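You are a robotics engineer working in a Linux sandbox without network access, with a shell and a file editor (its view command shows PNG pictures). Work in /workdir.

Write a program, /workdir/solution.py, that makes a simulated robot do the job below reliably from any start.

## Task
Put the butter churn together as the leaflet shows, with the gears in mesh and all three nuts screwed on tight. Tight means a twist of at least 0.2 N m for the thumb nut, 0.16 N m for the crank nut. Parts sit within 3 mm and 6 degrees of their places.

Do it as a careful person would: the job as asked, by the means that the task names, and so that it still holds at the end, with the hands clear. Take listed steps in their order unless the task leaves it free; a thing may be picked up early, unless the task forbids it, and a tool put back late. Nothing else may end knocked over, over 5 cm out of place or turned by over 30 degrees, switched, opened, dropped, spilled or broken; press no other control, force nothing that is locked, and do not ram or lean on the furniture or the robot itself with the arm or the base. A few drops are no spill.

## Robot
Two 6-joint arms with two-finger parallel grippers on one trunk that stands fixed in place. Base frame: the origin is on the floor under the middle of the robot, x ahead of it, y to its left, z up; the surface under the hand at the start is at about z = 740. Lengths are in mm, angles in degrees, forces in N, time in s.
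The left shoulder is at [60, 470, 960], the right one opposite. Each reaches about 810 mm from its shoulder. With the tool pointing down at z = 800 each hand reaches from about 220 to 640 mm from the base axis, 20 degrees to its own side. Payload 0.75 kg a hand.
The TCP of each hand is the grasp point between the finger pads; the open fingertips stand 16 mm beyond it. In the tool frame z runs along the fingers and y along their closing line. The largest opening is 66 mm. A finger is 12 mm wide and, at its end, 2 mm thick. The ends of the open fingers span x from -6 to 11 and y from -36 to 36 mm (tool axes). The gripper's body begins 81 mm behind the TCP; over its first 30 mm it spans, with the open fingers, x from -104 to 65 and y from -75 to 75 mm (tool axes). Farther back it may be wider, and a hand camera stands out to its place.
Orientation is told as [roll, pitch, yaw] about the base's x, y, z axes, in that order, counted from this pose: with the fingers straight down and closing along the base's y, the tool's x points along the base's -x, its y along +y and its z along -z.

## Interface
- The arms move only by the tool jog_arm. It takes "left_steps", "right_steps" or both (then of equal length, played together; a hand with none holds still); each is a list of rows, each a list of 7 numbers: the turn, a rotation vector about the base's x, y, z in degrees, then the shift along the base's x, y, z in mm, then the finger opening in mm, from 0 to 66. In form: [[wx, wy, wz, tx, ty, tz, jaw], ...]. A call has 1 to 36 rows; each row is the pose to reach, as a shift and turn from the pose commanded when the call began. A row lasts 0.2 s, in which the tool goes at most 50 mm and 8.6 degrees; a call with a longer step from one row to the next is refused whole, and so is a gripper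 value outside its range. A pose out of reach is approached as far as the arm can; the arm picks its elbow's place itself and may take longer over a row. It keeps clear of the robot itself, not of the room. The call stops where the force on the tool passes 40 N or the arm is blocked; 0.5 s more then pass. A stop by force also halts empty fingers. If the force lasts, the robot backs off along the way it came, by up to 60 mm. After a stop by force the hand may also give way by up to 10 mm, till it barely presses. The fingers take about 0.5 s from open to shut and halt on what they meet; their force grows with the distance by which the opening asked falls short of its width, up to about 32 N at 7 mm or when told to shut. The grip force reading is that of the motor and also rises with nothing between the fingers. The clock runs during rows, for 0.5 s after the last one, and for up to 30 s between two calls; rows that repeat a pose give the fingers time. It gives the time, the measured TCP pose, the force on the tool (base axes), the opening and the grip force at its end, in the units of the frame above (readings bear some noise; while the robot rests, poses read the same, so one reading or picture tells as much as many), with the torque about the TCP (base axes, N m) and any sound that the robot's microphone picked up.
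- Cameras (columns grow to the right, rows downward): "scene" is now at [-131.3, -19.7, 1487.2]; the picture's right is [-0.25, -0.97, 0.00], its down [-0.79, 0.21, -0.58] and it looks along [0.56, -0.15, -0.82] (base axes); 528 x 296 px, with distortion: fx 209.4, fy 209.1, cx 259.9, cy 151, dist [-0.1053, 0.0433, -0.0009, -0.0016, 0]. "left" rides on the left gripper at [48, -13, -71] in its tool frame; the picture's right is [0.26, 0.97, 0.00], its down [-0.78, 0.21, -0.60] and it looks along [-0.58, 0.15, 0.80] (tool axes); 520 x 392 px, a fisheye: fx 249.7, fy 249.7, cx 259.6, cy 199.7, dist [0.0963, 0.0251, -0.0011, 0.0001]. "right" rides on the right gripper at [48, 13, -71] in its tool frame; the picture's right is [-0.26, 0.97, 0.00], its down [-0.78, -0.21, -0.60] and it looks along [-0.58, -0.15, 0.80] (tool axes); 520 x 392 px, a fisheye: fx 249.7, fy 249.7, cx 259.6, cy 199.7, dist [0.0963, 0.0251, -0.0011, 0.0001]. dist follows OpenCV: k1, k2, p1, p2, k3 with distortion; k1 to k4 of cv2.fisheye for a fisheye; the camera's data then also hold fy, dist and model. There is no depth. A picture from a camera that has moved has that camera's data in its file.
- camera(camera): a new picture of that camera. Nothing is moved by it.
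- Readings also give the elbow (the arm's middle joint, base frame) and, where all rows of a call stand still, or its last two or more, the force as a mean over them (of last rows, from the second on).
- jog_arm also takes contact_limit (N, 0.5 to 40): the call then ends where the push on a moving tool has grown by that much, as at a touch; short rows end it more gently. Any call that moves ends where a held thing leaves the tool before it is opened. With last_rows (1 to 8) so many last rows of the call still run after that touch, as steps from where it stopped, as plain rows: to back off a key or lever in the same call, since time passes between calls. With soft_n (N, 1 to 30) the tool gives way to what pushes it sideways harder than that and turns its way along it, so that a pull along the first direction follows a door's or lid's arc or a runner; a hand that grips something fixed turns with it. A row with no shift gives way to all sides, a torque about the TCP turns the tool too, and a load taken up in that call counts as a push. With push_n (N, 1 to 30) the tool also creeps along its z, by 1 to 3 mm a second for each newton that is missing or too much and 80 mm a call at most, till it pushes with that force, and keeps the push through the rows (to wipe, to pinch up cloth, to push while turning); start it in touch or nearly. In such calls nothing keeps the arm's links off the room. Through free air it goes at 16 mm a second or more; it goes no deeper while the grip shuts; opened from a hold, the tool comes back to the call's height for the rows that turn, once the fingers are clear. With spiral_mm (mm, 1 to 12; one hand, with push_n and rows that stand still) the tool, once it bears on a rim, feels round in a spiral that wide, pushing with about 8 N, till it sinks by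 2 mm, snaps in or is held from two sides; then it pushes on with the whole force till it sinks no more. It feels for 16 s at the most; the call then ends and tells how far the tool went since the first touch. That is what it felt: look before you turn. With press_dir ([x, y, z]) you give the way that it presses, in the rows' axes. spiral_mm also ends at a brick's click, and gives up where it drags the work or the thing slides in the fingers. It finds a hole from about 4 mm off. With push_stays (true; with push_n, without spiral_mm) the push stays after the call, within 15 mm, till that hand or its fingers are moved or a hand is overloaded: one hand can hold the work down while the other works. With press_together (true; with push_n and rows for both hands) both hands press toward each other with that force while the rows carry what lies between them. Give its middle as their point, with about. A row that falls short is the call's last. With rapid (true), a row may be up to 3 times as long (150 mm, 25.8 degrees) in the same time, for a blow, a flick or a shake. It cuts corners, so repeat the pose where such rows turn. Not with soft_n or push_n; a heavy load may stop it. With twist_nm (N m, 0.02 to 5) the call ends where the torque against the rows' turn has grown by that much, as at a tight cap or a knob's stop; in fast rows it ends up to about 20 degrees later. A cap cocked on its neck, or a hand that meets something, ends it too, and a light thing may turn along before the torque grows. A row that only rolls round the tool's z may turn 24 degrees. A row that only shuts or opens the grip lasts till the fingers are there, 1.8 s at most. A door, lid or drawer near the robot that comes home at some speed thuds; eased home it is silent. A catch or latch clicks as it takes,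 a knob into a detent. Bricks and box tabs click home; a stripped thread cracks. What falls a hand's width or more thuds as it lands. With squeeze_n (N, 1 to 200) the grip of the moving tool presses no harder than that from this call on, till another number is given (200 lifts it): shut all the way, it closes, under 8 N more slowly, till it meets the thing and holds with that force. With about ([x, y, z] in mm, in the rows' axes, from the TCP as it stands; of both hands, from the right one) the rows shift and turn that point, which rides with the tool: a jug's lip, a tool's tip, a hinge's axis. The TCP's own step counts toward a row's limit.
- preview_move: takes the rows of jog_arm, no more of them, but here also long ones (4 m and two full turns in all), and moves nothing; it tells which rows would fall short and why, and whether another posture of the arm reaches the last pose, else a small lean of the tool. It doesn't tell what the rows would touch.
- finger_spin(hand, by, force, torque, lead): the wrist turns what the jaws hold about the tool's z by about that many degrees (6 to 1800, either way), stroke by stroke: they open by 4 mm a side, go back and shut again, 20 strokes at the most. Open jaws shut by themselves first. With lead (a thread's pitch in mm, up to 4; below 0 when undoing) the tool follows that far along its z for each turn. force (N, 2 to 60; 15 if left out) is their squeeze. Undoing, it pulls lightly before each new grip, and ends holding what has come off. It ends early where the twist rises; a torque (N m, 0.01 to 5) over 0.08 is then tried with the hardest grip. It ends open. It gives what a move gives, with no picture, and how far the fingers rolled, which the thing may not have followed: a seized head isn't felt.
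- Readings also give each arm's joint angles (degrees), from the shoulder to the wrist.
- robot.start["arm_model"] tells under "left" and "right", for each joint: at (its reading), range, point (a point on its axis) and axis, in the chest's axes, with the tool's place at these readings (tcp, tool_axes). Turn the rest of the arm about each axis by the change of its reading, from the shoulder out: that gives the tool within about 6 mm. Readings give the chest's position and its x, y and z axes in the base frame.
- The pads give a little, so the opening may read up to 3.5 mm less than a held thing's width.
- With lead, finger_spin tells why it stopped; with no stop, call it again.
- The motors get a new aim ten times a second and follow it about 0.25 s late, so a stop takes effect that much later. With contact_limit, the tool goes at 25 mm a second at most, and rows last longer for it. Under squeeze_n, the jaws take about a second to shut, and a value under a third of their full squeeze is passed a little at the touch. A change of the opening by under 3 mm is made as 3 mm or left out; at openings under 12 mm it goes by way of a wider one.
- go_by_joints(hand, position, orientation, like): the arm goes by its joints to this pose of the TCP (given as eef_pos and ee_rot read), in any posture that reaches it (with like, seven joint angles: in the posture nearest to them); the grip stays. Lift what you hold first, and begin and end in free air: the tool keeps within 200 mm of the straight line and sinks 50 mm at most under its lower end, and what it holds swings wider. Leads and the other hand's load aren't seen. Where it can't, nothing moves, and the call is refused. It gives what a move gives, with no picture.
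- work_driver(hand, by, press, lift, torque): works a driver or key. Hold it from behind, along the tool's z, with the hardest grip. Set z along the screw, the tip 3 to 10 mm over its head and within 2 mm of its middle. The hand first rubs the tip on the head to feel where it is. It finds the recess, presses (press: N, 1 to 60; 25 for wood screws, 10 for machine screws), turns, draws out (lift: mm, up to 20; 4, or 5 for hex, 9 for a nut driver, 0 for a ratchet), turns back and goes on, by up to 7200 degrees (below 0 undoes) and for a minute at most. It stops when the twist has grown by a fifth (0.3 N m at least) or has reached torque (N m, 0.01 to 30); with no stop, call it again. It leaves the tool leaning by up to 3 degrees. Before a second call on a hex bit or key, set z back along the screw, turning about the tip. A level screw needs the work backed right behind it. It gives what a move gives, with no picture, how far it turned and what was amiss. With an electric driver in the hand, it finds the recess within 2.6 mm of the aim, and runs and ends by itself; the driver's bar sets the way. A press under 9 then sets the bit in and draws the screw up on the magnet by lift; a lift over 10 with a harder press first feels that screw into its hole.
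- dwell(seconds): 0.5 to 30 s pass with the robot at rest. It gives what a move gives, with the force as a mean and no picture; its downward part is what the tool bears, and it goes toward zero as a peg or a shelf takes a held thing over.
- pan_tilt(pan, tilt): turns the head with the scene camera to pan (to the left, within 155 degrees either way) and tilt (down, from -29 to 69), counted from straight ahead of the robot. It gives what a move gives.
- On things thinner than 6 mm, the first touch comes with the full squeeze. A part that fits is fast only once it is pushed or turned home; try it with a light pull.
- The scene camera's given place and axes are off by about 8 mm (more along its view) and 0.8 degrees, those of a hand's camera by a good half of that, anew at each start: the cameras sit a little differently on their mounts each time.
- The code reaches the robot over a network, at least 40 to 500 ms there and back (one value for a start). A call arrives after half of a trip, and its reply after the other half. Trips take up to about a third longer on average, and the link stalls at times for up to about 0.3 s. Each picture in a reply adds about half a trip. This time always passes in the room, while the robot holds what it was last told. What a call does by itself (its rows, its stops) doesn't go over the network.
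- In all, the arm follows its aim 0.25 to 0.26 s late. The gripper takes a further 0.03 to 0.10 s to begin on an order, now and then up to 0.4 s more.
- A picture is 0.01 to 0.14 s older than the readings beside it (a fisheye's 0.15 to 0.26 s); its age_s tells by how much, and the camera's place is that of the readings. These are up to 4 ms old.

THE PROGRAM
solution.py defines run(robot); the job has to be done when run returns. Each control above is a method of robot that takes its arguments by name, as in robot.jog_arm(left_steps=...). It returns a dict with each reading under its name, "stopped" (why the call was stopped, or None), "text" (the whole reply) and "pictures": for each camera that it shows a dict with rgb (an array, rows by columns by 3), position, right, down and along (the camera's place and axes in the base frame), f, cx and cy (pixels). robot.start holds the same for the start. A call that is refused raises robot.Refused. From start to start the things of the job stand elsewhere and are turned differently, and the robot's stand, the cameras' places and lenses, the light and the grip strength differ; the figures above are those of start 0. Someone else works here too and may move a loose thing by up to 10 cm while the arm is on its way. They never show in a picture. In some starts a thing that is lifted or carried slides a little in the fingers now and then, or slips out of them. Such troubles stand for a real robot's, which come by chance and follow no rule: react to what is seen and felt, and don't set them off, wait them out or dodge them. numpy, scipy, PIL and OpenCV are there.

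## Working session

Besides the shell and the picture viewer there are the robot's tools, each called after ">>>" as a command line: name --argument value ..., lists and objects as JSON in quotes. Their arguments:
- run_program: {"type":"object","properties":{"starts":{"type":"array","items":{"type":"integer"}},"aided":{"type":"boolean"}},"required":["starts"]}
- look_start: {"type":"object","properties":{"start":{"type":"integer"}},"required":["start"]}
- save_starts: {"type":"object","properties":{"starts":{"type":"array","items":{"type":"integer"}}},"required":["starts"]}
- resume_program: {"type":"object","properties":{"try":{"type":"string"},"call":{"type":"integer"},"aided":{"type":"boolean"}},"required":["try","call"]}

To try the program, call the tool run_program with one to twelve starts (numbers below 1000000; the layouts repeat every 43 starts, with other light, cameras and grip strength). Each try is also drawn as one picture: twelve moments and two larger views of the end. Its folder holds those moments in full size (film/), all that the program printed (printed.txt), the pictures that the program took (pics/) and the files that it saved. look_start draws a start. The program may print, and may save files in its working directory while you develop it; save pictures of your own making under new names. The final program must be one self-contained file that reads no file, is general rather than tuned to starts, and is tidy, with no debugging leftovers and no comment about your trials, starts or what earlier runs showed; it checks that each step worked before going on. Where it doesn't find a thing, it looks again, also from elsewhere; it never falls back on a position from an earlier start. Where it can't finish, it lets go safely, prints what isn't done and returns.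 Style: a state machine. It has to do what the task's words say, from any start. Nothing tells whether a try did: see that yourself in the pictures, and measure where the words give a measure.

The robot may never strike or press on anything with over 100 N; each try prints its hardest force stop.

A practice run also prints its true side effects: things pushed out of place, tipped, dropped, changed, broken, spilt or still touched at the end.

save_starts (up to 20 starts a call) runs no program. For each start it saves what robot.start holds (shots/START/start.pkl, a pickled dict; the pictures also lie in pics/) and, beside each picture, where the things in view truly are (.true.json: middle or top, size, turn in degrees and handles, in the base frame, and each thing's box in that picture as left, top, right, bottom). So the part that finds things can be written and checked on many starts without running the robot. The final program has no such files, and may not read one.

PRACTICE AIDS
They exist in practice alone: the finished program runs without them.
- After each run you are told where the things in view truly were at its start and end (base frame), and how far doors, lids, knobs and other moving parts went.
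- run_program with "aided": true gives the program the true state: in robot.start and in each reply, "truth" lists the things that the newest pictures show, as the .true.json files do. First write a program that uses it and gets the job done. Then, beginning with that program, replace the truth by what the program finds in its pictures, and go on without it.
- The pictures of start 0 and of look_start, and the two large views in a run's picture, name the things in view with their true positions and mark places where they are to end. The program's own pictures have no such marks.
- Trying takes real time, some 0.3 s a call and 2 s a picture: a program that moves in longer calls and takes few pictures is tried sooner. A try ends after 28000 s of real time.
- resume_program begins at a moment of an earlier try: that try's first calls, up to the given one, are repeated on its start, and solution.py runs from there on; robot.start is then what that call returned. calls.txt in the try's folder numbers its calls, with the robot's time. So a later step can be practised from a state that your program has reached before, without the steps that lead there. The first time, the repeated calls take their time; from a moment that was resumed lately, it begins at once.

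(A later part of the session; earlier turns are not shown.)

```bash
cd /workdir; cat src/p1_geo.py src/p2_parts.py
```

```text
import functools
import itertools
from collections import Counter, namedtuple

import cv2
import numpy as np
from scipy.ndimage import maximum_filter1d
from scipy.spatial.transform import Rotation

UP = np.array([0.0, 0.0, 1.0])


# ---------------------------------------------------------------- poses

def turn(vector):
    """Rotation matrix of a rotation vector in degrees."""
    return cv2.Rodrigues(np.radians(np.asarray(vector, float)))[0]


def turn_of(matrix):
    return Rotation.from_matrix(matrix).as_rotvec(degrees=True)


def pose(place=(0, 0, 0), axes=None):
    T = np.eye(4)
    T[:3, 3] = place
    if axes is not None:
        T[:3, :3] = axes
    return T


def upright(x, y, z, yaw=0.0):
    return pose((x, y, z), turn((0, 0, yaw)))


def nudge(step):
    """Small pose from three shifts and three turns."""
    return pose(step[:3], turn(step[3:]))


def step_of(T):
    return np.r_[T[:3, 3], turn_of(T[:3, :3])]


def inv(T):
    return pose(-T[:3, :3].T @ T[:3, 3], T[:3, :3].T)


def apply(T, points):
    return np.asarray(points, float) @ T[:3, :3].T + T[:3, 3]


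def carry_over(T):
    """Matrix that restates a small step, given in the axes of T, in the outer axes."""
    R = T[:3, :3]
    return np.block([[R, np.radians(np.cross(T[:3, 3], R.T).T)], [np.zeros((3, 3)), R]])


def spread(*deviations, about=(0, 0, 0)):
    """Covariance of a step, from its deviations in shift and in turn about a point."""
    lever = carry_over(pose(about))
    return lever @ np.diag(np.square(np.array(deviations, float))) @ lever.T


def shifted(T, shift):
    return pose(T[:3, 3] + np.asarray(shift, float), T[:3, :3])


def between(A, B, share):
    swing = turn_of(B[:3, :3] @ A[:3, :3].T)
    return pose(A[:3, 3] + share * (B - A)[:3, 3], turn(share * swing) @ A[:3, :3])


def apart(A, B):
    """Level distance between two poses."""
    return norm((A - B)[:2, 3])


def unit(v):
    return v / np.linalg.norm(v, axis=-1, keepdims=True)


def norm(v):
    return float(np.linalg.norm(v))


def wrap(angle, period=360.0):
    return (angle + period / 2) % period - period / 2


def yaw_of(T):
    return float(np.degrees(np.arctan2(T[1, 0] - T[0, 1], T[0, 0] + T[1, 1])))


def tilt_of(T):
    return float(np.degrees(np.arccos(np.clip(T[2, 2], -1, 1))))


def bearing(v):
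    return float(np.degrees(np.arctan2(v[1], v[0])))


# ---------------------------------------------------------------- shapes

class Solid:
    """Convex body between a lower and an upper outline, perhaps with a hole."""

    def __init__(self, low, high, circle=None, hole=None, tag='', smooth=False):
        self.low, self.high, self.circle = np.asarray(low, float), np.asarray(high, float), circle
        self.hole, self.tag, self.smooth = hole, tag, smooth or circle is not None
        along = np.roll(self.low, -1, 0) - self.low
        sides = unit(np.cross(along, self.high - self.low))
        self.normals = np.vstack([sides, UP, -UP])
        self.offsets = np.r_[(sides * self.low).sum(1), self.high[0, 2], -self.low[0, 2]]

    def distance(self, points):
        """Roughly how far each point lies outside the body."""
        if self.circle is None:
            outside = (points @ self.normals.T - self.offsets).max(1)
        else:
            x, y, r0, r1 = self.circle
            z0, z1, z = self.low[0, 2], self.high[0, 2], points[:, 2]
            wall = np.hypot(points[:, 0] - x, points[:, 1] - y) - np.interp(z, (z0, z1), (r0, r1))
            outside = np.maximum(wall, np.maximum(z0 - z, z - z1))
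        return outside if self.hole is None else np.maximum(outside, -self.hole.distance(points))

    def skin(self, spacing):
        """Points all over the body's sides."""
        levels = np.linspace(0, 1, int(np.ceil((self.high - self.low)[0, 2] / spacing)) + 1)
        rings = [self.low + level * (self.high - self.low) for level in levels]
        if self.circle is not None:
            return np.vstack([ring[::3] for ring in rings])
        return np.vstack([np.linspace(p, q, int(norm(q - p) / spacing) + 1, endpoint=False)
                          for ring in rings for p, q in zip(ring, np.roll(ring, -1, 0))])

    def span(self, points, rays, margin):
        """The stretch of each ray that lies in the body, shrunk by the margin."""
        rate = rays @ self.normals.T
        rate[np.abs(rate) < 1e-9] = 1e-9
        t = (self.offsets - margin - points @ self.normals.T) / rate
        return np.maximum(np.where(rate < 0, t, -1e9).max(1), 0), np.where(rate > 0, t, 1e9).min(1)

    def hides(self, points, rays, lengths, margin):
        a, b = self.span(points, rays, margin)
        b = np.minimum(b, lengths)
        depth = b - a
        if self.hole is not None:
            c, d = self.hole.span(points, rays, -margin - 0.1)
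            depth = depth - np.maximum(np.minimum(b, d) - np.maximum(a, c), 0)
        return depth > 0.01

    def rim(self, upper, spacing):
        """Points along one outline, with their directions."""
        ring = self.high if upper else self.low
        if self.circle is not None:
            x, y, r = self.circle[0], self.circle[1], self.circle[3 if upper else 2]
            a = np.linspace(0, 2 * np.pi, max(16, int(2 * np.pi * r / spacing + 0.37)), endpoint=False)
            return (np.c_[x + r * np.cos(a), y + r * np.sin(a), np.full(len(a), ring[0, 2])],
                    np.c_[-np.sin(a), np.cos(a), 0 * a])
        parts = [segment(p, q, spacing) for p, q in zip(ring, np.roll(ring, -1, 0))]
        return np.vstack([p for p, _ in parts]), np.vstack([d for _, d in parts])

    def flanks(self, eye, spacing):
        """Points on the upright edges, or on the contour of a round body."""
        if self.circle is not None:
            x, y, r0, r1 = self.circle
            z0, z1 = self.low[0, 2], self.high[0, 2]
            d = np.hypot(eye[0] - x, eye[1] - y)
            c = (r0 + (r1 - r0) * (eye[2] - z0) / (z1 - z0)) / max(d, 1e-6)
            pairs = []
            for sign in (1, -1) if abs(c) < 1 else ():
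                a = np.arctan2(eye[1] - y, eye[0] - x) + sign * np.arccos(c)
                pairs.append([np.array([x + r * np.cos(a), y + r * np.sin(a), z]) for r, z in ((r0, z0), (r1, z1))])
        else:
            facing = self.normals[:-2] @ eye > self.offsets[:-2]
            keep = facing != np.roll(facing, 1) if self.smooth else facing | np.roll(facing, 1)
            pairs = list(zip(self.low[keep], self.high[keep]))
        parts = [segment(p, q, spacing) for p, q in pairs]
        empty = [np.zeros((0, 3))]
        return np.vstack([p for p, _ in parts] + empty), np.vstack([d for _, d in parts] + empty)


def segment(p, q, spacing):
    count = max(1, int(norm(q - p) / spacing + 0.37))
    t = (np.arange(count)[:, None] + 0.5) / count
    return p + t * (q - p), np.tile(unit(q - p), (count, 1))


def cylinder(r, z0, z1, at=(0, 0), top=None, **more):
    top = r if top is None else top
    a = np.linspace(0, 2 * np.pi, 24 if r < 20 else 64, endpoint=False)
    low, high = (np.c_[at[0] + k * np.cos(a), at[1] + k * np.sin(a), np.full(len(a), z)] for k, z in ((r, z0), (top, z1)))
    return Solid(low, high, circle=(at[0], at[1], r, top), **more)


def prism(outline, z0, z1, top=None, **more):
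    top = outline if top is None else top
    return Solid(np.c_[outline, np.full(len(outline), z0)], np.c_[top, np.full(len(outline), z1)], **more)


def square(side):
    return side / 2 * np.array([[1.0, 1], [-1, 1], [-1, -1], [1, -1]])


def bar(p, q, width):
    p, q = np.asarray(p, float), np.asarray(q, float)
    side = unit(np.array([p[1] - q[1], q[0] - p[0]])) * width / 2
    return np.array([p - side, q - side, q + side, p + side])


def rounded(length, width, radius):
    a = np.linspace(0, np.pi / 2, 7)
    return np.vstack([(square(2)[k] * (length / 2 - radius, width / 2 - radius))
                      + radius * np.c_[np.cos(a + k * np.pi / 2), np.sin(a + k * np.pi / 2)] for k in range(4)])


def tooth(angle, root, tip, root_width, tip_width):
    outline = np.array([[root, -root_width / 2], [tip, -tip_width / 2], [tip, tip_width / 2], [root, root_width / 2]])
    return outline @ turn((0, 0, angle))[:2, :2].T


class Shape:
    """A union of solids and its edges. Faint edges don't show in pictures; bare solids lack the thing's colour."""

    def __init__(self, solids, spacing=1.5, clear=False, faint=(), bare=(), lines=()):
        self.solids, self.spacing, self.clear, self.faint, self.bare = solids, spacing, clear, faint, bare
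        points, directions, tags = [], [], []
        for solid in solids:
            for body, name in ((solid, solid.tag), (solid.hole, solid.tag + ' hole')):
                for upper in (True, False) if body is not None else ():
                    p, d = body.rim(upper, spacing * (2 if np.ptp(body.low[:, 0]) > 80 else 1))
                    out = np.cross(d, UP)
                    filled = sum(self.distance(p + a * out + b * UP) < 0 for a in (0.12, -0.12) for b in (0.12, -0.12))
                    crease = filled % 2 == 1
                    points.append(p[crease])
                    directions.append(d[crease])
                    tags += [name + (' top' if upper else ' foot')] * int(crease.sum())
        for radius, height in lines:
            p, d = cylinder(radius, 0, height).rim(True, 2 * spacing)
            points.append(p)
            directions.append(d)
            tags += ['line'] * len(p)
        self.points, self.directions, self.tags = np.vstack(points), np.vstack(directions), np.array(tags)
        self.radius, self.height = np.hypot(*self.points[:, :2].T).max(), self.points[:, 2].max()
        self.heart = self.points[self.painted(self.tags)].mean(0)

    def painted(self, tags):
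        return np.array([tag.split()[0] not in self.bare for tag in tags], bool)

    def distance(self, points):
        return np.min([solid.distance(points) for solid in self.solids], 0)

    def skin(self, spacing):
        return np.vstack([solid.skin(spacing) for solid in self.solids])

    def hides(self, points, eye, margin=0.15):
        hidden = np.zeros(len(points), bool)
        if not self.clear:
            lengths = np.linalg.norm(eye - points, axis=1)
            rays = (eye - points) / lengths[:, None]
            for solid in self.solids:
                hidden |= solid.hides(points, rays, lengths, margin)
        return hidden

    def edges(self, eye):
        flanks = [solid.flanks(eye, self.spacing) for solid in self.solids]
        tags = [solid.tag + ' side' for solid, (p, _) in zip(self.solids, flanks) for _ in p]
        tags = np.r_[self.tags, np.array(tags, str)]
        keep = ~np.isin(tags, self.faint)
        return (np.vstack([self.points] + [p for p, _ in flanks])[keep],
                np.vstack([self.directions] + [d for _, d in flanks])[keep], tags[keep])
# ---------------------------------------------------------------- the churn's parts
# Each part has its origin under its bore. The frame's front faces its -x.

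TABLE = 740.0
TRAY_FLOOR = 6.0
PLATE = 10.2
POST = np.array([22.1, 64.3])
POST_TOP, STUD_TOP = 133.0, 148.5
BRIDGE = 7.7
PIN = np.array([-42.7, 0.0])
PIN_TOP = 43.9


def frame_shape():
    solids = [prism(rounded(139.7, 176, 20.3) + (0.66, 0), 0, PLATE, smooth=True, tag='plate'),
              cylinder(55, PLATE, 15.6, hole=cylinder(51.1, PLATE, 15.6), tag='ring')]
    for side in (1, -1):
        solids += [cylinder(6.2, PLATE, POST_TOP, POST * (1, side), tag='post'),
                   cylinder(3.9, POST_TOP, STUD_TOP, POST * (1, side), tag='stud')]
    return Shape(solids, 2.0, faint=('ring foot', 'ring hole foot', 'post foot'), bare=('stud',))


def jar_shape():
    return Shape([cylinder(50, 0.5, 100, tag='wall')], 2.5, clear=True, lines=[(50.3, height) for height in (30, 50, 70)])


def paddle_shape():
    solids = [cylinder(4.85, 0, 119.7, tag='shaft'), prism(square(7), 119.7, 140.3, tag='square'),
              cylinder(7.75, 16.8, 75, tag='wood')]
    for low, high in ((18.4, 41.9), (48.8, 70.3)):
        solids += [prism(bar(-end, end, 3.5), low, high, tag='blade') for end in 33.75 * np.eye(2)]
    return Shape(solids, bare=('shaft', 'square'))


def paddle_end_shape():
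    return Shape([prism(square(7), 139.7, 140.3, tag='end')], 0.4)


def stud_end_shape():
    return Shape([cylinder(3.1, 7.5, 7.8, tag='end')], 0.4, faint=('end foot', 'end side'))


def lid_shape():
    return Shape([cylinder(52, 8.6, 11.7, tag='disc'),
                  cylinder(11.9, 11.7, 28.2, hole=cylinder(5.45, 11.7, 28.2), tag='hub')])


def bridge_shape():
    solids = [cylinder(13.1, 0, BRIDGE, hole=cylinder(7.5, 0, BRIDGE), tag='hub'),
              cylinder(10.8, 0, BRIDGE, PIN, tag='boss'), prism(bar((-8, 0), PIN, 17.7), 0, BRIDGE, tag='arm'),
              cylinder(4.0, BRIDGE, 37.2, PIN, tag='pin'), cylinder(3.3, 37.2, PIN_TOP, PIN, tag='thread')]
    for eye in (POST, POST * (1, -1)):
        solids += [cylinder(11.9, 0, BRIDGE, eye, hole=cylinder(5.5, 0, BRIDGE, eye), tag='eye'),
                   prism(bar(8 * unit(eye), eye - 6 * unit(eye), 15.3), 0, BRIDGE, tag='arm')]
    return Shape(solids, bare=('pin', 'thread'))


def thumb_nut_shape():
    return Shape([cylinder(14.2, 5.4, 14.9, hole=cylinder(4.05, 5.4, 14.9), tag='knurl'),
                  cylinder(7.9, 0, 5.4, hole=cylinder(4.05, 0, 5.4), tag='collar')], 1.0)


def small_gear_shape():
    solids = [cylinder(9.64, 0, 16.8, hole=prism(square(7.2), 0, 16.8), tag='hub')]
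    return Shape(solids + [prism(tooth(30 * k, 9.3, 13.85, 2.9, 0.6), 0, 8.9, tag='tooth') for k in range(12)], 1.0)


def large_gear_shape():
    solids = [cylinder(27.95, 0, 8.5, tag='disc'), cylinder(12, 8.5, 20.7, tag='hub'),
              prism(square(14.1), 20.7, 26.4, hole=prism(square(8.8), 20.7, 26.4), tag='square'),
              prism(square(14.1), 26.4, 27.4, top=square(11), hole=prism(square(8.8), 26.4, 27.4), tag='bevel')]
    return Shape(solids + [prism(tooth(6 + 12 * k, 27.75, 31.9, 3.0, 0.6), 0, 8.5, tag='tooth') for k in range(30)])


def crank_shape():
    knob, weight = (46.1, 0), (-35.1, 0)
    return Shape([cylinder(15, 0, 5.5, hole=prism(square(14.9), 0, 5.5), tag='eye'),
                  prism(bar((9, 0), knob, 12.4), 0, 5.5, tag='arm'), prism(bar((-9, 0), weight, 12.4), 0, 5.5, tag='arm'),
                  cylinder(8.7, 5.5, 31.6, knob, top=9.2, tag='knob'), cylinder(13.8, 0, 11.6, weight, tag='weight'),
                  cylinder(13.8, 11.6, 13.6, weight, top=12.4, tag='cap')], bare=('eye', 'arm', 'weight', 'cap'))


def crank_nut_shape():
    return Shape([cylinder(13.1, 5, 14.3, tag='knurl'), cylinder(13.1, 14.3, 16.5, top=9, tag='dome')], 1.0)


def tray_shape(length, width, height):
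    """A tray's rim."""
    hollow = prism(rounded(length - 8, width - 8, 14), -50, height + 50, smooth=True)
    return Shape([prism(rounded(length, width, 18), 0, height, hole=hollow, smooth=True, tag='rim')], 3.0,
                 faint=('rim foot', 'rim side'))


@functools.lru_cache(None)
def finger_shape(opening):
    """Both fingers in the tool's axes."""
    solids = []
    for side in (1, -1):
        def section(x0, x1, inner, outer):
            y0, y1 = sorted((side * (opening / 2 + inner), side * (opening / 2 + outer)))
            return np.array([[x1, y1], [x0, y1], [x0, y0], [x1, y0]])
        middle = section(-21.1, 19.1, 5.42, 25.75)
        solids += [prism(middle, -38, 16.2, top=section(-1.44, 8.48, 0.05, 1.76), smooth=True, tag='wedge'),
                   prism(section(-27.35, 26, 7.2, 34), -55, -38, top=middle, smooth=True, tag='root'),
                   prism(section(-36, 0, 6, 34), -81, -55, top=section(-27.35, 0, 7.2, 34), smooth=True, tag='root')]
    return Shape(solids, 1.0, faint=('wedge foot', 'root foot', 'root top', 'root side'))


@functools.lru_cache(None)
def hand_skin(opening):
    """Points all over the hand in the tool's axes, and the gap that each should keep from other things."""
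    body = np.array([[65.0, 75], [-104, 75], [-104, -75], [65, -75]])
    points = np.vstack([finger_shape(opening).skin(7), cylinder(17, -81, -60, (48, 0)).skin(15),
                        cylinder(45, -230, -111).skin(25)] + [prism(k * body, -111, -81).skin(20) for k in (1, 0.75, 0.5)])
    return points, np.clip(1.5 + 0.12 * (16 - points[:, 2]), 1.5, 11)


def green(r, g, b):
    return ((g - np.maximum(r, b)) / (g + 10) - 0.04) / 0.1


def red(r, g, b):
    return ((r - np.maximum(g, b)) / (r + 10) - 0.25) / 0.2


def brass(r, g, b):
    return ((np.minimum(r, g) - b) / (g + 10) - 0.2) / 0.2


def wood(r, g, b):
    return ((r - b) / (r + 10) - 0.15) / 0.15


def white(r, g, b):
    return (r / (b + 10) - 0.76) / 0.12


def grey(r, g, b):
    return np.minimum(1.6 - green(r, g, b), (np.minimum(r, b) - 35) / 25)


def black(r, g, b):
    most, least = np.maximum(np.maximum(r, g), b), np.minimum(np.minimum(r, g), b)
    return np.minimum((140 - most) / 50, (0.4 - (most - least) / (most + 20)) / 0.15)


def dark(r, g, b):
    return (110 - np.maximum(np.maximum(r, g), b)) / 40


def stack(*steps):
    """A plain stand-in for a round part, from the radius and top of each step."""
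    feet = [0] + [top for _, top in steps]
    return Shape([cylinder(radius, foot, top, tag='step') for (radius, top), foot in zip(steps, feet)])


def askew(T):
    return tilt_of(T) > 6


def fallen(T):
    return tilt_of(T) > 42


def toppled(tilt, middle, height):
    """The pose of a thing on its side, with this point of its axis so high over the origin."""
    return pose((0, 0, height), turn((0, tilt, 0))) @ upright(0, 0, -middle, 45)


class Thing:
    """Something on the table, how to tell it in a picture, and what is known of its place.

    least is the share of its edges that a picture must match where it is expected, and telling the score
    that it needs elsewhere; yaws are those to try in a search; twins are turns after which it looks nearly
    the same; lying is its pose once it has toppled. Besides its pose it has a 'local' one in the frame
    while it is on the churn, and a 'held' one in the tool while it is carried.
    """

    def __init__(self, name, shape, colour, least, telling, yaws=(0,), rough=None, twins=(), lying=None):
        self.name, self.shape, self.colour, self.least, self.telling = name, shape, colour, least, telling
        self.yaws, self.rough, self.twins, self.lying = yaws, rough or shape, twins, lying
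        self.round = len(yaws) == 1 and not twins
        self.pose, self.sure, self.misses = None, False, []
        self.local, self.held, self.place = None, None, np.zeros(3)

    def missed_at(self, T):
        """The tool's poses in the grasps that failed while it seemed to lie like this."""
        return [tool for U, tool in self.misses if apart(T, U) < 20 and fallen(T) == fallen(U)]


# The fingertips close 'at' this place, 'tip' mm high where the part is 'top' mm high, and then read 'width'.
# 'yaws' is None where any will do; 'pinch' is the point of the tool that meets the part.
Grip = namedtuple('Grip', 'at tip top opening width lean yaws pinch', defaults=(0, None, (3, 0, 9)))
# A part meets what it goes 'on' at 'entry' mm above its place, and fits every 'period' degrees.
# The hand steers by the 'guide'. A part with a 'door' comes in from that side instead of from above.
Seat = namedtuple('Seat', 'entry on guide period door', defaults=('frame', 'frame', None, None))
# A nut runs down in about 'turn' degrees, and is then tightened to 'twist'; 'needed' is the least that will do.
Thread = namedtuple('Thread', 'turn twist needed')
PITCH = 1.25


class Part(Thing):
    """A thing that goes to a place in the frame, with the hand that puts it there."""

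    def __init__(self, *looks, side, grip, place, seat, thread=None, **more):
        super().__init__(*looks, **more)
        self.side, self.grip, self.place, self.seat, self.thread = side, grip, np.array(place, float), seat, thread
        self.grasped, self.score, self.turned, self.done = None, 0.0, 0.0, False
        self.skin = self.rough.skin(12)

    @property
    def leeway(self):
        """How far it can still slide down in the fingers."""
        pinched = apply(inv(self.grasped), self.grip.pinch)[2]
        return max(self.grip.top - pinched + 7, 1.0)

    @property
    def still_to_go(self):
        """How far a nut has yet to go down its thread."""
        return PITCH * max(self.thread.turn - self.turned, 0) / 360

    def could_rest(self, T):
        """Whether it can stay so: on its foot, leaning on something, or on its side."""
        return not fallen(T) or self.lying is not None and abs(tilt_of(T) - tilt_of(self.lying)) < 14

    def could_hang(self, held):
        """Whether it can have slid to this pose in the tool without falling out."""
        slide = apply(inv(held), self.grip.pinch) - apply(inv(self.grasped), self.grip.pinch)
        return norm(slide[:2]) < 7 and -7 < slide[2] < self.leeway + 2


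def churn_parts():
    """The parts in the leaflet's order."""
    top, on_axis = POST_TOP + BRIDGE, (0, 0, 9)
    crank_yaws = [side + skew for side in (0, 180) for skew in (0, 15, -15, 30, -30)]
    thumb_nuts = [
        Part(name, thumb_nut_shape(), brass, 0.55, 1.9, rough=stack((14.2, 14.9)), lying=toppled(90, 10, 14.2),
             side='right', grip=Grip((0, 0), 4.5, 15, 44, 26.5, pinch=on_axis),
             place=(POST[0], side * POST[1], top), seat=Seat(7.4, 'bridge', 'bridge'), thread=Thread(2035, 0.3, 0.2))
        for name, side in (('first thumb nut', -1), ('second thumb nut', 1))]
    return [
        Part('jar', jar_shape(), None, 0.42, 0.95,
             side='left', grip=Grip((0, -48.6), 71, 100, 26, 4.0, 20),
             place=(0, 0, 11.5), seat=Seat(5.0, door=(100, 0, 40))),
        Part('paddle', paddle_shape(), wood, 0.42, 1.15, range(0, 90, 15), lying=toppled(105, 50, 29),
             side='left', grip=Grip((0, 0), 103, 141, 36, 8.6, 20),
             place=(0, 0, 18), seat=Seat(10.0, 'jar')),
        Part('lid', lid_shape(), None, 0.55, 1.25,
             side='left', grip=Grip((0, 0), 15, 27, 44, 22.6, 10),
             place=(0, 0, 106), seat=Seat(51.0, 'paddle')),
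        Part('bridge', bridge_shape(), green, 0.5, 1.4, range(0, 360, 10),
             side='right', grip=Grip((-24, 0), 0.6, 8, 36, 17.5, 10, (0, 180)),
             place=(0, 0, POST_TOP), seat=Seat(15.5, period=360)),
        *thumb_nuts,
        Part('small gear', small_gear_shape(), brass, 0.45, 0.82, rough=stack((12.5, 8.9), (9.6, 16.8)), twins=(30, 60),
             lying=toppled(90, 4.5, 13.4), side='right', grip=Grip((0, 0), 11.3, 17, 36, 17.9),
             place=(0, 0, top), seat=Seat(18.3, 'paddle', 'bridge', 90)),
        Part('large gear', large_gear_shape(), red, 0.42, 0.85, rough=stack((30.5, 8.5), (12, 20.7), (8, 27.4)),
             twins=range(12, 180, 12), side='right', grip=Grip((0, 0), 11.8, 21, 40, 23.4),
             place=(*PIN, top), seat=Seat(36.2, 'bridge', 'bridge', 12)),
        Part('crank', crank_shape(), wood, 0.4, 1.15, range(0, 360, 10),
             side='right', grip=Grip((0, 0), 0.7, 6, 46, 28.9, 0, crank_yaws),
             place=(*PIN, top + 21), seat=Seat(6.7, 'large gear', 'large gear', 90)),
        Part('crank nut', crank_nut_shape(), black, 0.55, 2.0, lying=toppled(90, 10, 13.1),
             side='right', grip=Grip((0, 0), 7.5, 15, 40, 24.7, pinch=on_axis),
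             place=(*PIN, POST_TOP + 37.2), seat=Seat(6.9, 'large gear', 'large gear'), thread=Thread(1920, 0.26, 0.16))]
```

```bash
cd /workdir; cat src/p5_bench.py
```

```text
# ---------------------------------------------------------------- the table and what stands on it

NEAR_SIDE, FAR_SIDE, HALF_WIDTH = 180.0, 720.0, 660.0
SIGHT, CLOSE_SIGHT = 520.0, 340.0
STANDS = [(295, -55), (280, -45), (265, -35), (250, -30)]
RESTING = spread(9, 9, 2.5, 0.3, 0.3, 6)
KNOWN = spread(2.5, 2.5, 1.2, 0.3, 0.3, 2)
STEADY = spread(1.5, 1.5, 0.8, 0.2, 0.2, 0.4)
FOUND = spread(3, 3, 3, 0.3, 0.3, 10)
END_DOUBT = spread(1.4, 1.4, 0.4, 0.05, 0.05, 6)
VIEW_DOUBT = spread(1.2, 1.2, 1.2, 0.3, 0.3, 0.3)


def table_spots(picture, step, sight=SIGHT):
    """A grid over the part of the table that a picture shows."""
    spots = np.mgrid[NEAR_SIDE:FAR_SIDE:step, -HALF_WIDTH:HALF_WIDTH:step].reshape(2, -1).T
    seen = apply(inv(picture.camera), np.c_[spots, np.full(len(spots), TABLE + 15)])
    return spots[picture.shows(picture.project(seen)) & (np.linalg.norm(seen, axis=1) < sight) & (seen[:, 2] > 0)]


def tilting(thing):
    return spread(4, 4, 4, 8, 8, 0, about=thing.shape.heart)


def levelled(T):
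    return T if askew(T) else upright(*T[:3, 3], yaw_of(T))


class Bench:
    """All that is known of the frame, the parts and the trays."""

    def __init__(self):
        self.frame = Thing('frame', frame_shape(), green, 0.42, 1.0, range(-90, 90, 15), twins=(180,))
        self.frame.local = np.eye(4)
        self.trays = [Thing('tray', tray_shape(*size), white, 0.65, 1.9, range(0, 180, 6)) for size in ((245, 270, 14), (118, 355, 20))]
        self.parts = churn_parts()
        self.paddle_end = Thing('paddle end', paddle_end_shape(), grey, 0.45, 1.5, range(0, 90, 15))
        self.stud_end = Thing('stud end', stud_end_shape(), grey, 0.55, 1.5)
        self.named = {thing.name: thing for thing in (self.frame, *self.parts)}

    def loose(self):
        return [part for part in self.parts if part.local is None and part.held is None]

    def known(self):
        return [thing for thing in (self.frame, *self.trays, *self.parts) if thing.pose is not None]

    def rested(self, T):
        """The pose stood upright on the table or on a tray, unless it lies askew or on top of something else."""
        if askew(T) or T[2, 3] > TABLE + 25:
            return levelled(T)
        in_tray = any(tray.sure and tray.shape.solids[0].hole.distance(apply(inv(tray.pose), [T[:3, 3]]))[0] < 0
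                      for tray in self.trays)
        return upright(*T[:2, 3], TABLE + TRAY_FLOOR * in_tray, yaw_of(T))

    def gap(self, points, margins=0.0, without=None):
        """How much room these points have, beyond their margins, from all that stands about."""
        gap, margins = 30.0, np.broadcast_to(margins, len(points))
        for thing in self.known():
            if thing is not without and thing.held is None:
                local = apply(inv(thing.pose), points)
                near = (np.hypot(local[:, 0], local[:, 1]) < thing.rough.radius + 40) & (local[:, 2] < thing.rough.height + 40)
                if near.any():
                    gap = min(gap, float((thing.rough.distance(local[near]) - margins[near]).min()))
        return gap

    # -- the churn

    def move_churn(self, T):
        for thing in (self.frame, *self.parts):
            if thing.local is not None:
                thing.pose = T @ thing.local

    def mount(self, part, T):
        """Notes that a part sits on the churn, by where its top is."""
        local = inv(self.frame.pose) @ T
        part.local = upright(*apply(local, (0, 0, part.shape.height))[:2], part.place[2], yaw_of(local))
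        part.pose, part.sure = self.frame.pose @ part.local, True

    def seats(self, part):
        """The poses in the frame in which a part fits onto what it goes on."""
        on = self.named[part.seat.on]
        place, yaw = apply(on.local, part.place - on.place), yaw_of(on.local)
        if part.name == 'large gear':
            pinion = self.named['small gear'].local
            line = bearing(pinion[:3, 3] - place)
            yaw = line - wrap(yaw_of(pinion) - line, 30) * 12 / 30
        return [upright(*place, yaw + more) for more in range(0, 360, part.seat.period or 10)]

    def lane(self):
        """The frame's way to a stand where both hands reach it from above: first nearer, then sideways."""
        start = upright(*self.frame.pose[:2, 3], TABLE, yaw_of(self.frame.pose))
        for x, y in STANDS:
            corners = [start, shifted(start, (x - start[0, 3], 0, 0)), upright(x, y, TABLE, 180 * round(yaw_of(start) / 180))]
            lane = [between(A, B, share) for A, B in zip(corners, corners[1:])
                    for share in np.linspace(0, 1, int(apart(A, B) / 70) + 2)[1:]]
            if not any(self.swept(tray, tray.pose, lane[-2:]) for tray in self.trays if tray.sure):
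                break
        return lane

    def swept(self, thing, T, lane):
        points = apply(T, thing.rough.points) * (1, 1, 0) + (0, 0, TABLE + 5)
        return any(self.frame.shape.solids[0].distance(apply(inv(U), points)).min() < 12 for U in lane)

    def hinders(self, part, T, lane):
        """Whether a part would be in the frame's way, or too near its posts to be picked up."""
        posts = apply(lane[-1], [(POST[0], side * POST[1], 0) for side in (1, -1)])
        on_table = apply(T, part.skin)[:, 2].min() < TABLE + 3
        return np.linalg.norm((posts - T[:3, 3])[:, :2], axis=1).min() < 105 or on_table and self.swept(part, T, lane)

    # -- seeing

    @staticmethod
    def shown(picture, thing, T, sight=SIGHT + 60):
        """The share of a thing that a picture would show."""
        points = apply(inv(picture.camera) @ T, thing.rough.points)
        return float((picture.shows(picture.project(points)) & (np.linalg.norm(points, axis=1) < sight)).mean())

    def measure(self, picture, thing, expected, doubt, camera=VIEW_DOUBT, twins=False):
        """Fits a thing near where it is expected.

        The fit tells where it was 'seen', what 'share' of it showed, its 'score' and whether it is 'good'.
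        """
        view = inv(picture.camera)
        screens = [(other.rough, view @ other.pose) for other in self.known()
                   if other is not thing and other.sure and apart(other.pose, expected) < 150]

        def belief(T):
            lever = carry_over(inv(T))
            return T, doubt + lever @ camera @ lever.T

        def match(T):
            points, directions, sides = sketch(picture, thing.shape, T, screens, 900)
            pixels, normals = picture.normals(apply(T, points)[None], directions[None] @ T[:3, :3].T)
            return float(likeness(picture, pixels, normals, sides, thing.colour, 1).sum() / max(picture.shows(pixels).sum(), 1))

        prior, least = belief(view @ expected), thing.least * (0.75 if fallen(expected) else 1)
        fit = Fit(picture, thing.shape, hunt(picture, thing.shape, thing.colour, *prior, screens)[0], *prior, screens)
        if abs(fit.support - least) < 0.15:
            fit = max(fit, Fit(picture, thing.shape, prior[0], *prior, screens), key=lambda fit: fit.merit)
        if twins and thing.twins and fit.count:
            twist = max((upright(0, 0, 0, yaw) for yaw in (0, *thing.twins)), key=lambda twist: match(fit.pose @ twist))
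            fit = Fit(picture, thing.shape, fit.pose @ twist, *belief(prior[0] @ twist), screens)
        fit.seen, fit.good = picture.camera @ fit.pose, fit.support >= least and fit.count >= 25
        fit.score = fit.support + match(fit.pose) if fit.good else 0.0
        fit.share = fit.count / np.clip(len(outline(picture, thing.shape, fit.pose, whole=True)[0]), 1, 900)
        return fit

    def measure_loose(self, picture, thing, expected, doubt):
        """Fits a thing that stands, leans or lies: upright if that is nearly as good, and on its side the better way round."""
        fit = self.measure(picture, thing, levelled(expected), doubt + tilting(thing) * askew(expected))
        if askew(fit.seen) and not fallen(fit.seen):
            level = self.measure(picture, thing, self.rested(upright(*fit.seen[:3, 3], yaw_of(fit.seen))), FOUND)
            fit = level if level.score > 0.9 * min(fit.score, thing.telling) else fit
        if fit.good and fallen(fit.seen) and thing.lying is not None:
            other = self.measure(picture, thing, fit.seen @ inv(thing.lying) @ upright(0, 0, 0, 180) @ thing.lying, tilting(thing) / 25)
            fit.seen = max(fit, other, key=lambda fit: fit.count * (fit.support - 0.1)).seen
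        return fit

    def remount(self, picture, part, guide):
        """Sees just how a part sits on the churn. Of the paddle only the end shows, once the bridge is on."""
        if part.name != 'paddle':
            fit = self.measure(picture, part, part.pose, spread(1.5, 1.5, 1, 0.3, 0.3, 3), twins=True)
        elif self.named['bridge'].done:
            fit = self.measure(picture, self.paddle_end, part.pose, END_DOUBT, VIEW_DOUBT / 100)
        else:
            fit = self.measure(picture, part, part.pose, spread(1.5, 1.5, 1, 1.5, 1.5, 12))
        if fit.good:
            self.mount(part, fit.seen)
            if part.name == guide:
                self.move_churn(fit.seen @ inv(part.local))

    def find_stud(self, picture, nut):
        """Moves a thumb nut's place from the middle of the bridge's eye to where the stud is."""
        bridge = self.named['bridge']
        fit = self.measure(picture, self.stud_end, self.frame.pose @ self.seats(nut)[0], END_DOUBT, VIEW_DOUBT / 100)
        if fit.good:
            nut.place[:2] = (apply(inv(bridge.pose), fit.seen[:3, 3]) + bridge.place)[:2]

    def review(self, picture, wanted):
        """Checks the places of the loose parts that a picture shows from near by, and seeks those that are gone."""
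        checked = [part for part in self.loose() if part.pose is not None
                   and (part is wanted or self.shown(picture, part, part.pose, CLOSE_SIGHT) > 0.8)]
        fits = [self.measure_loose(picture, part, part.pose, RESTING) for part in checked]
        finds = [(fit.score / part.telling, part, fit.seen) for part, fit in zip(checked, fits)]
        for part in checked:
            part.sure = False
        self.believe(finds, 1.0)
        self.discover([picture], checked, [wanted])
        self.believe(finds, 0.45)

    def candidates(self, picture, thing, shape, lies, near=None):
        """Poses at which a picture may show a thing."""
        spots = table_spots(picture, 7.0 if thing in self.trays else 3.5)
        if near is not None:
            spots = spots[np.linalg.norm(spots - near[:2, 3], axis=1) < 130]
        poses = [T for _, T in sweep(picture, shape, thing.colour, spots, [upright(0, 0, TABLE + 3) @ lie for lie in lies])]
        return [T for T in poses if self.shown(picture, thing, T) > (0.5 if thing in self.trays else 0.7) and not self.taken(thing, T)]

    def standing(self, picture, thing, doubt=FOUND, near=None):
        """Fits of a thing at the places where it may stand."""
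        lies = [upright(0, 0, 0, yaw) for yaw in thing.yaws]
        return [self.measure(picture, thing, T, doubt) for T in self.candidates(picture, thing, thing.rough, lies, near)]

    def upset(self, picture, part):
        """Fits of a part at the places where it may lean on something or lie on its side."""
        poses = [fit.seen for fit in self.standing(picture, part, FOUND + tilting(part), part.pose)
                 if fit.good and askew(fit.seen) and not fallen(fit.seen)]
        if part.lying is not None:
            lies = [upright(0, 0, 0, yaw) @ part.lying for yaw in range(0, 360, 15)]
            poses += self.candidates(picture, part, part.shape, lies, part.pose)
        fits = [self.measure_loose(picture, part, T, FOUND) for T in poses]
        return [fit for fit in fits if fit.support > part.least + 0.1 and part.could_rest(fit.seen)]

    @staticmethod
    def search(pictures, things, fits):
        """The trust, thing and pose of each fit that the pictures give for things whose places are not known."""
        finds = []
        for picture in pictures:
            finds += [(fit.score / thing.telling * min(fit.share / 0.7, 1) * (1.1 if fallen(fit.seen) else 1), thing, fit.seen)
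                      for thing in things if not thing.sure for fit in fits(picture, thing)]
            picture.maps.clear()
        return finds

    def discover(self, pictures, things, perhaps_upset=(), least=1.0):
        """Looks all over the pictures for things: first the trays, then what clearly stands upright, then the rest."""
        finds = self.search(pictures, things, self.standing)
        self.believe([find for find in finds if find[1] in self.trays], 1.0)
        finds = [find for find in finds if find[1] not in self.trays]
        self.believe(finds, 1.12)
        self.believe(finds + self.search(pictures, perhaps_upset, self.upset), least)

    def believe(self, finds, least):
        """Notes the finds that deserve more trust than the least, the best first; a place that misled before counts less."""
        finds = [(trust * 0.8 ** len(thing.missed_at(T)), thing, T) for trust, thing, T in finds]
        for trust, thing, T in sorted(finds, key=lambda find: -find[0]):
            if trust > least and not thing.sure and not self.taken(thing, T):
                self.note(thing, T)

    def taken(self, thing, T):
        return any(other.sure for other in self.overlapping(thing, T))

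    def overlapping(self, thing, T):
        def within(a, A, b, B):
            return b.rough.distance(apply(inv(B) @ A, [(0, 0, 6), a.rough.heart])).min() < 6
        if thing in self.trays:
            return [tray for tray in self.trays if tray is not thing and tray.sure and apart(tray.pose, T) < 170]
        return [other for other in self.known() if other is not thing and other not in self.trays and T[2, 3] < TABLE + 60
                and (within(thing, T, other, other.pose) or within(other, other.pose, thing, T))]

    def note(self, thing, T):
        for other in self.overlapping(thing, T):
            if other.local is None:
                other.pose = None
        thing.pose, thing.sure = upright(*T[:2, 3], TABLE, yaw_of(T)) if thing in self.trays else self.rested(T), True
```

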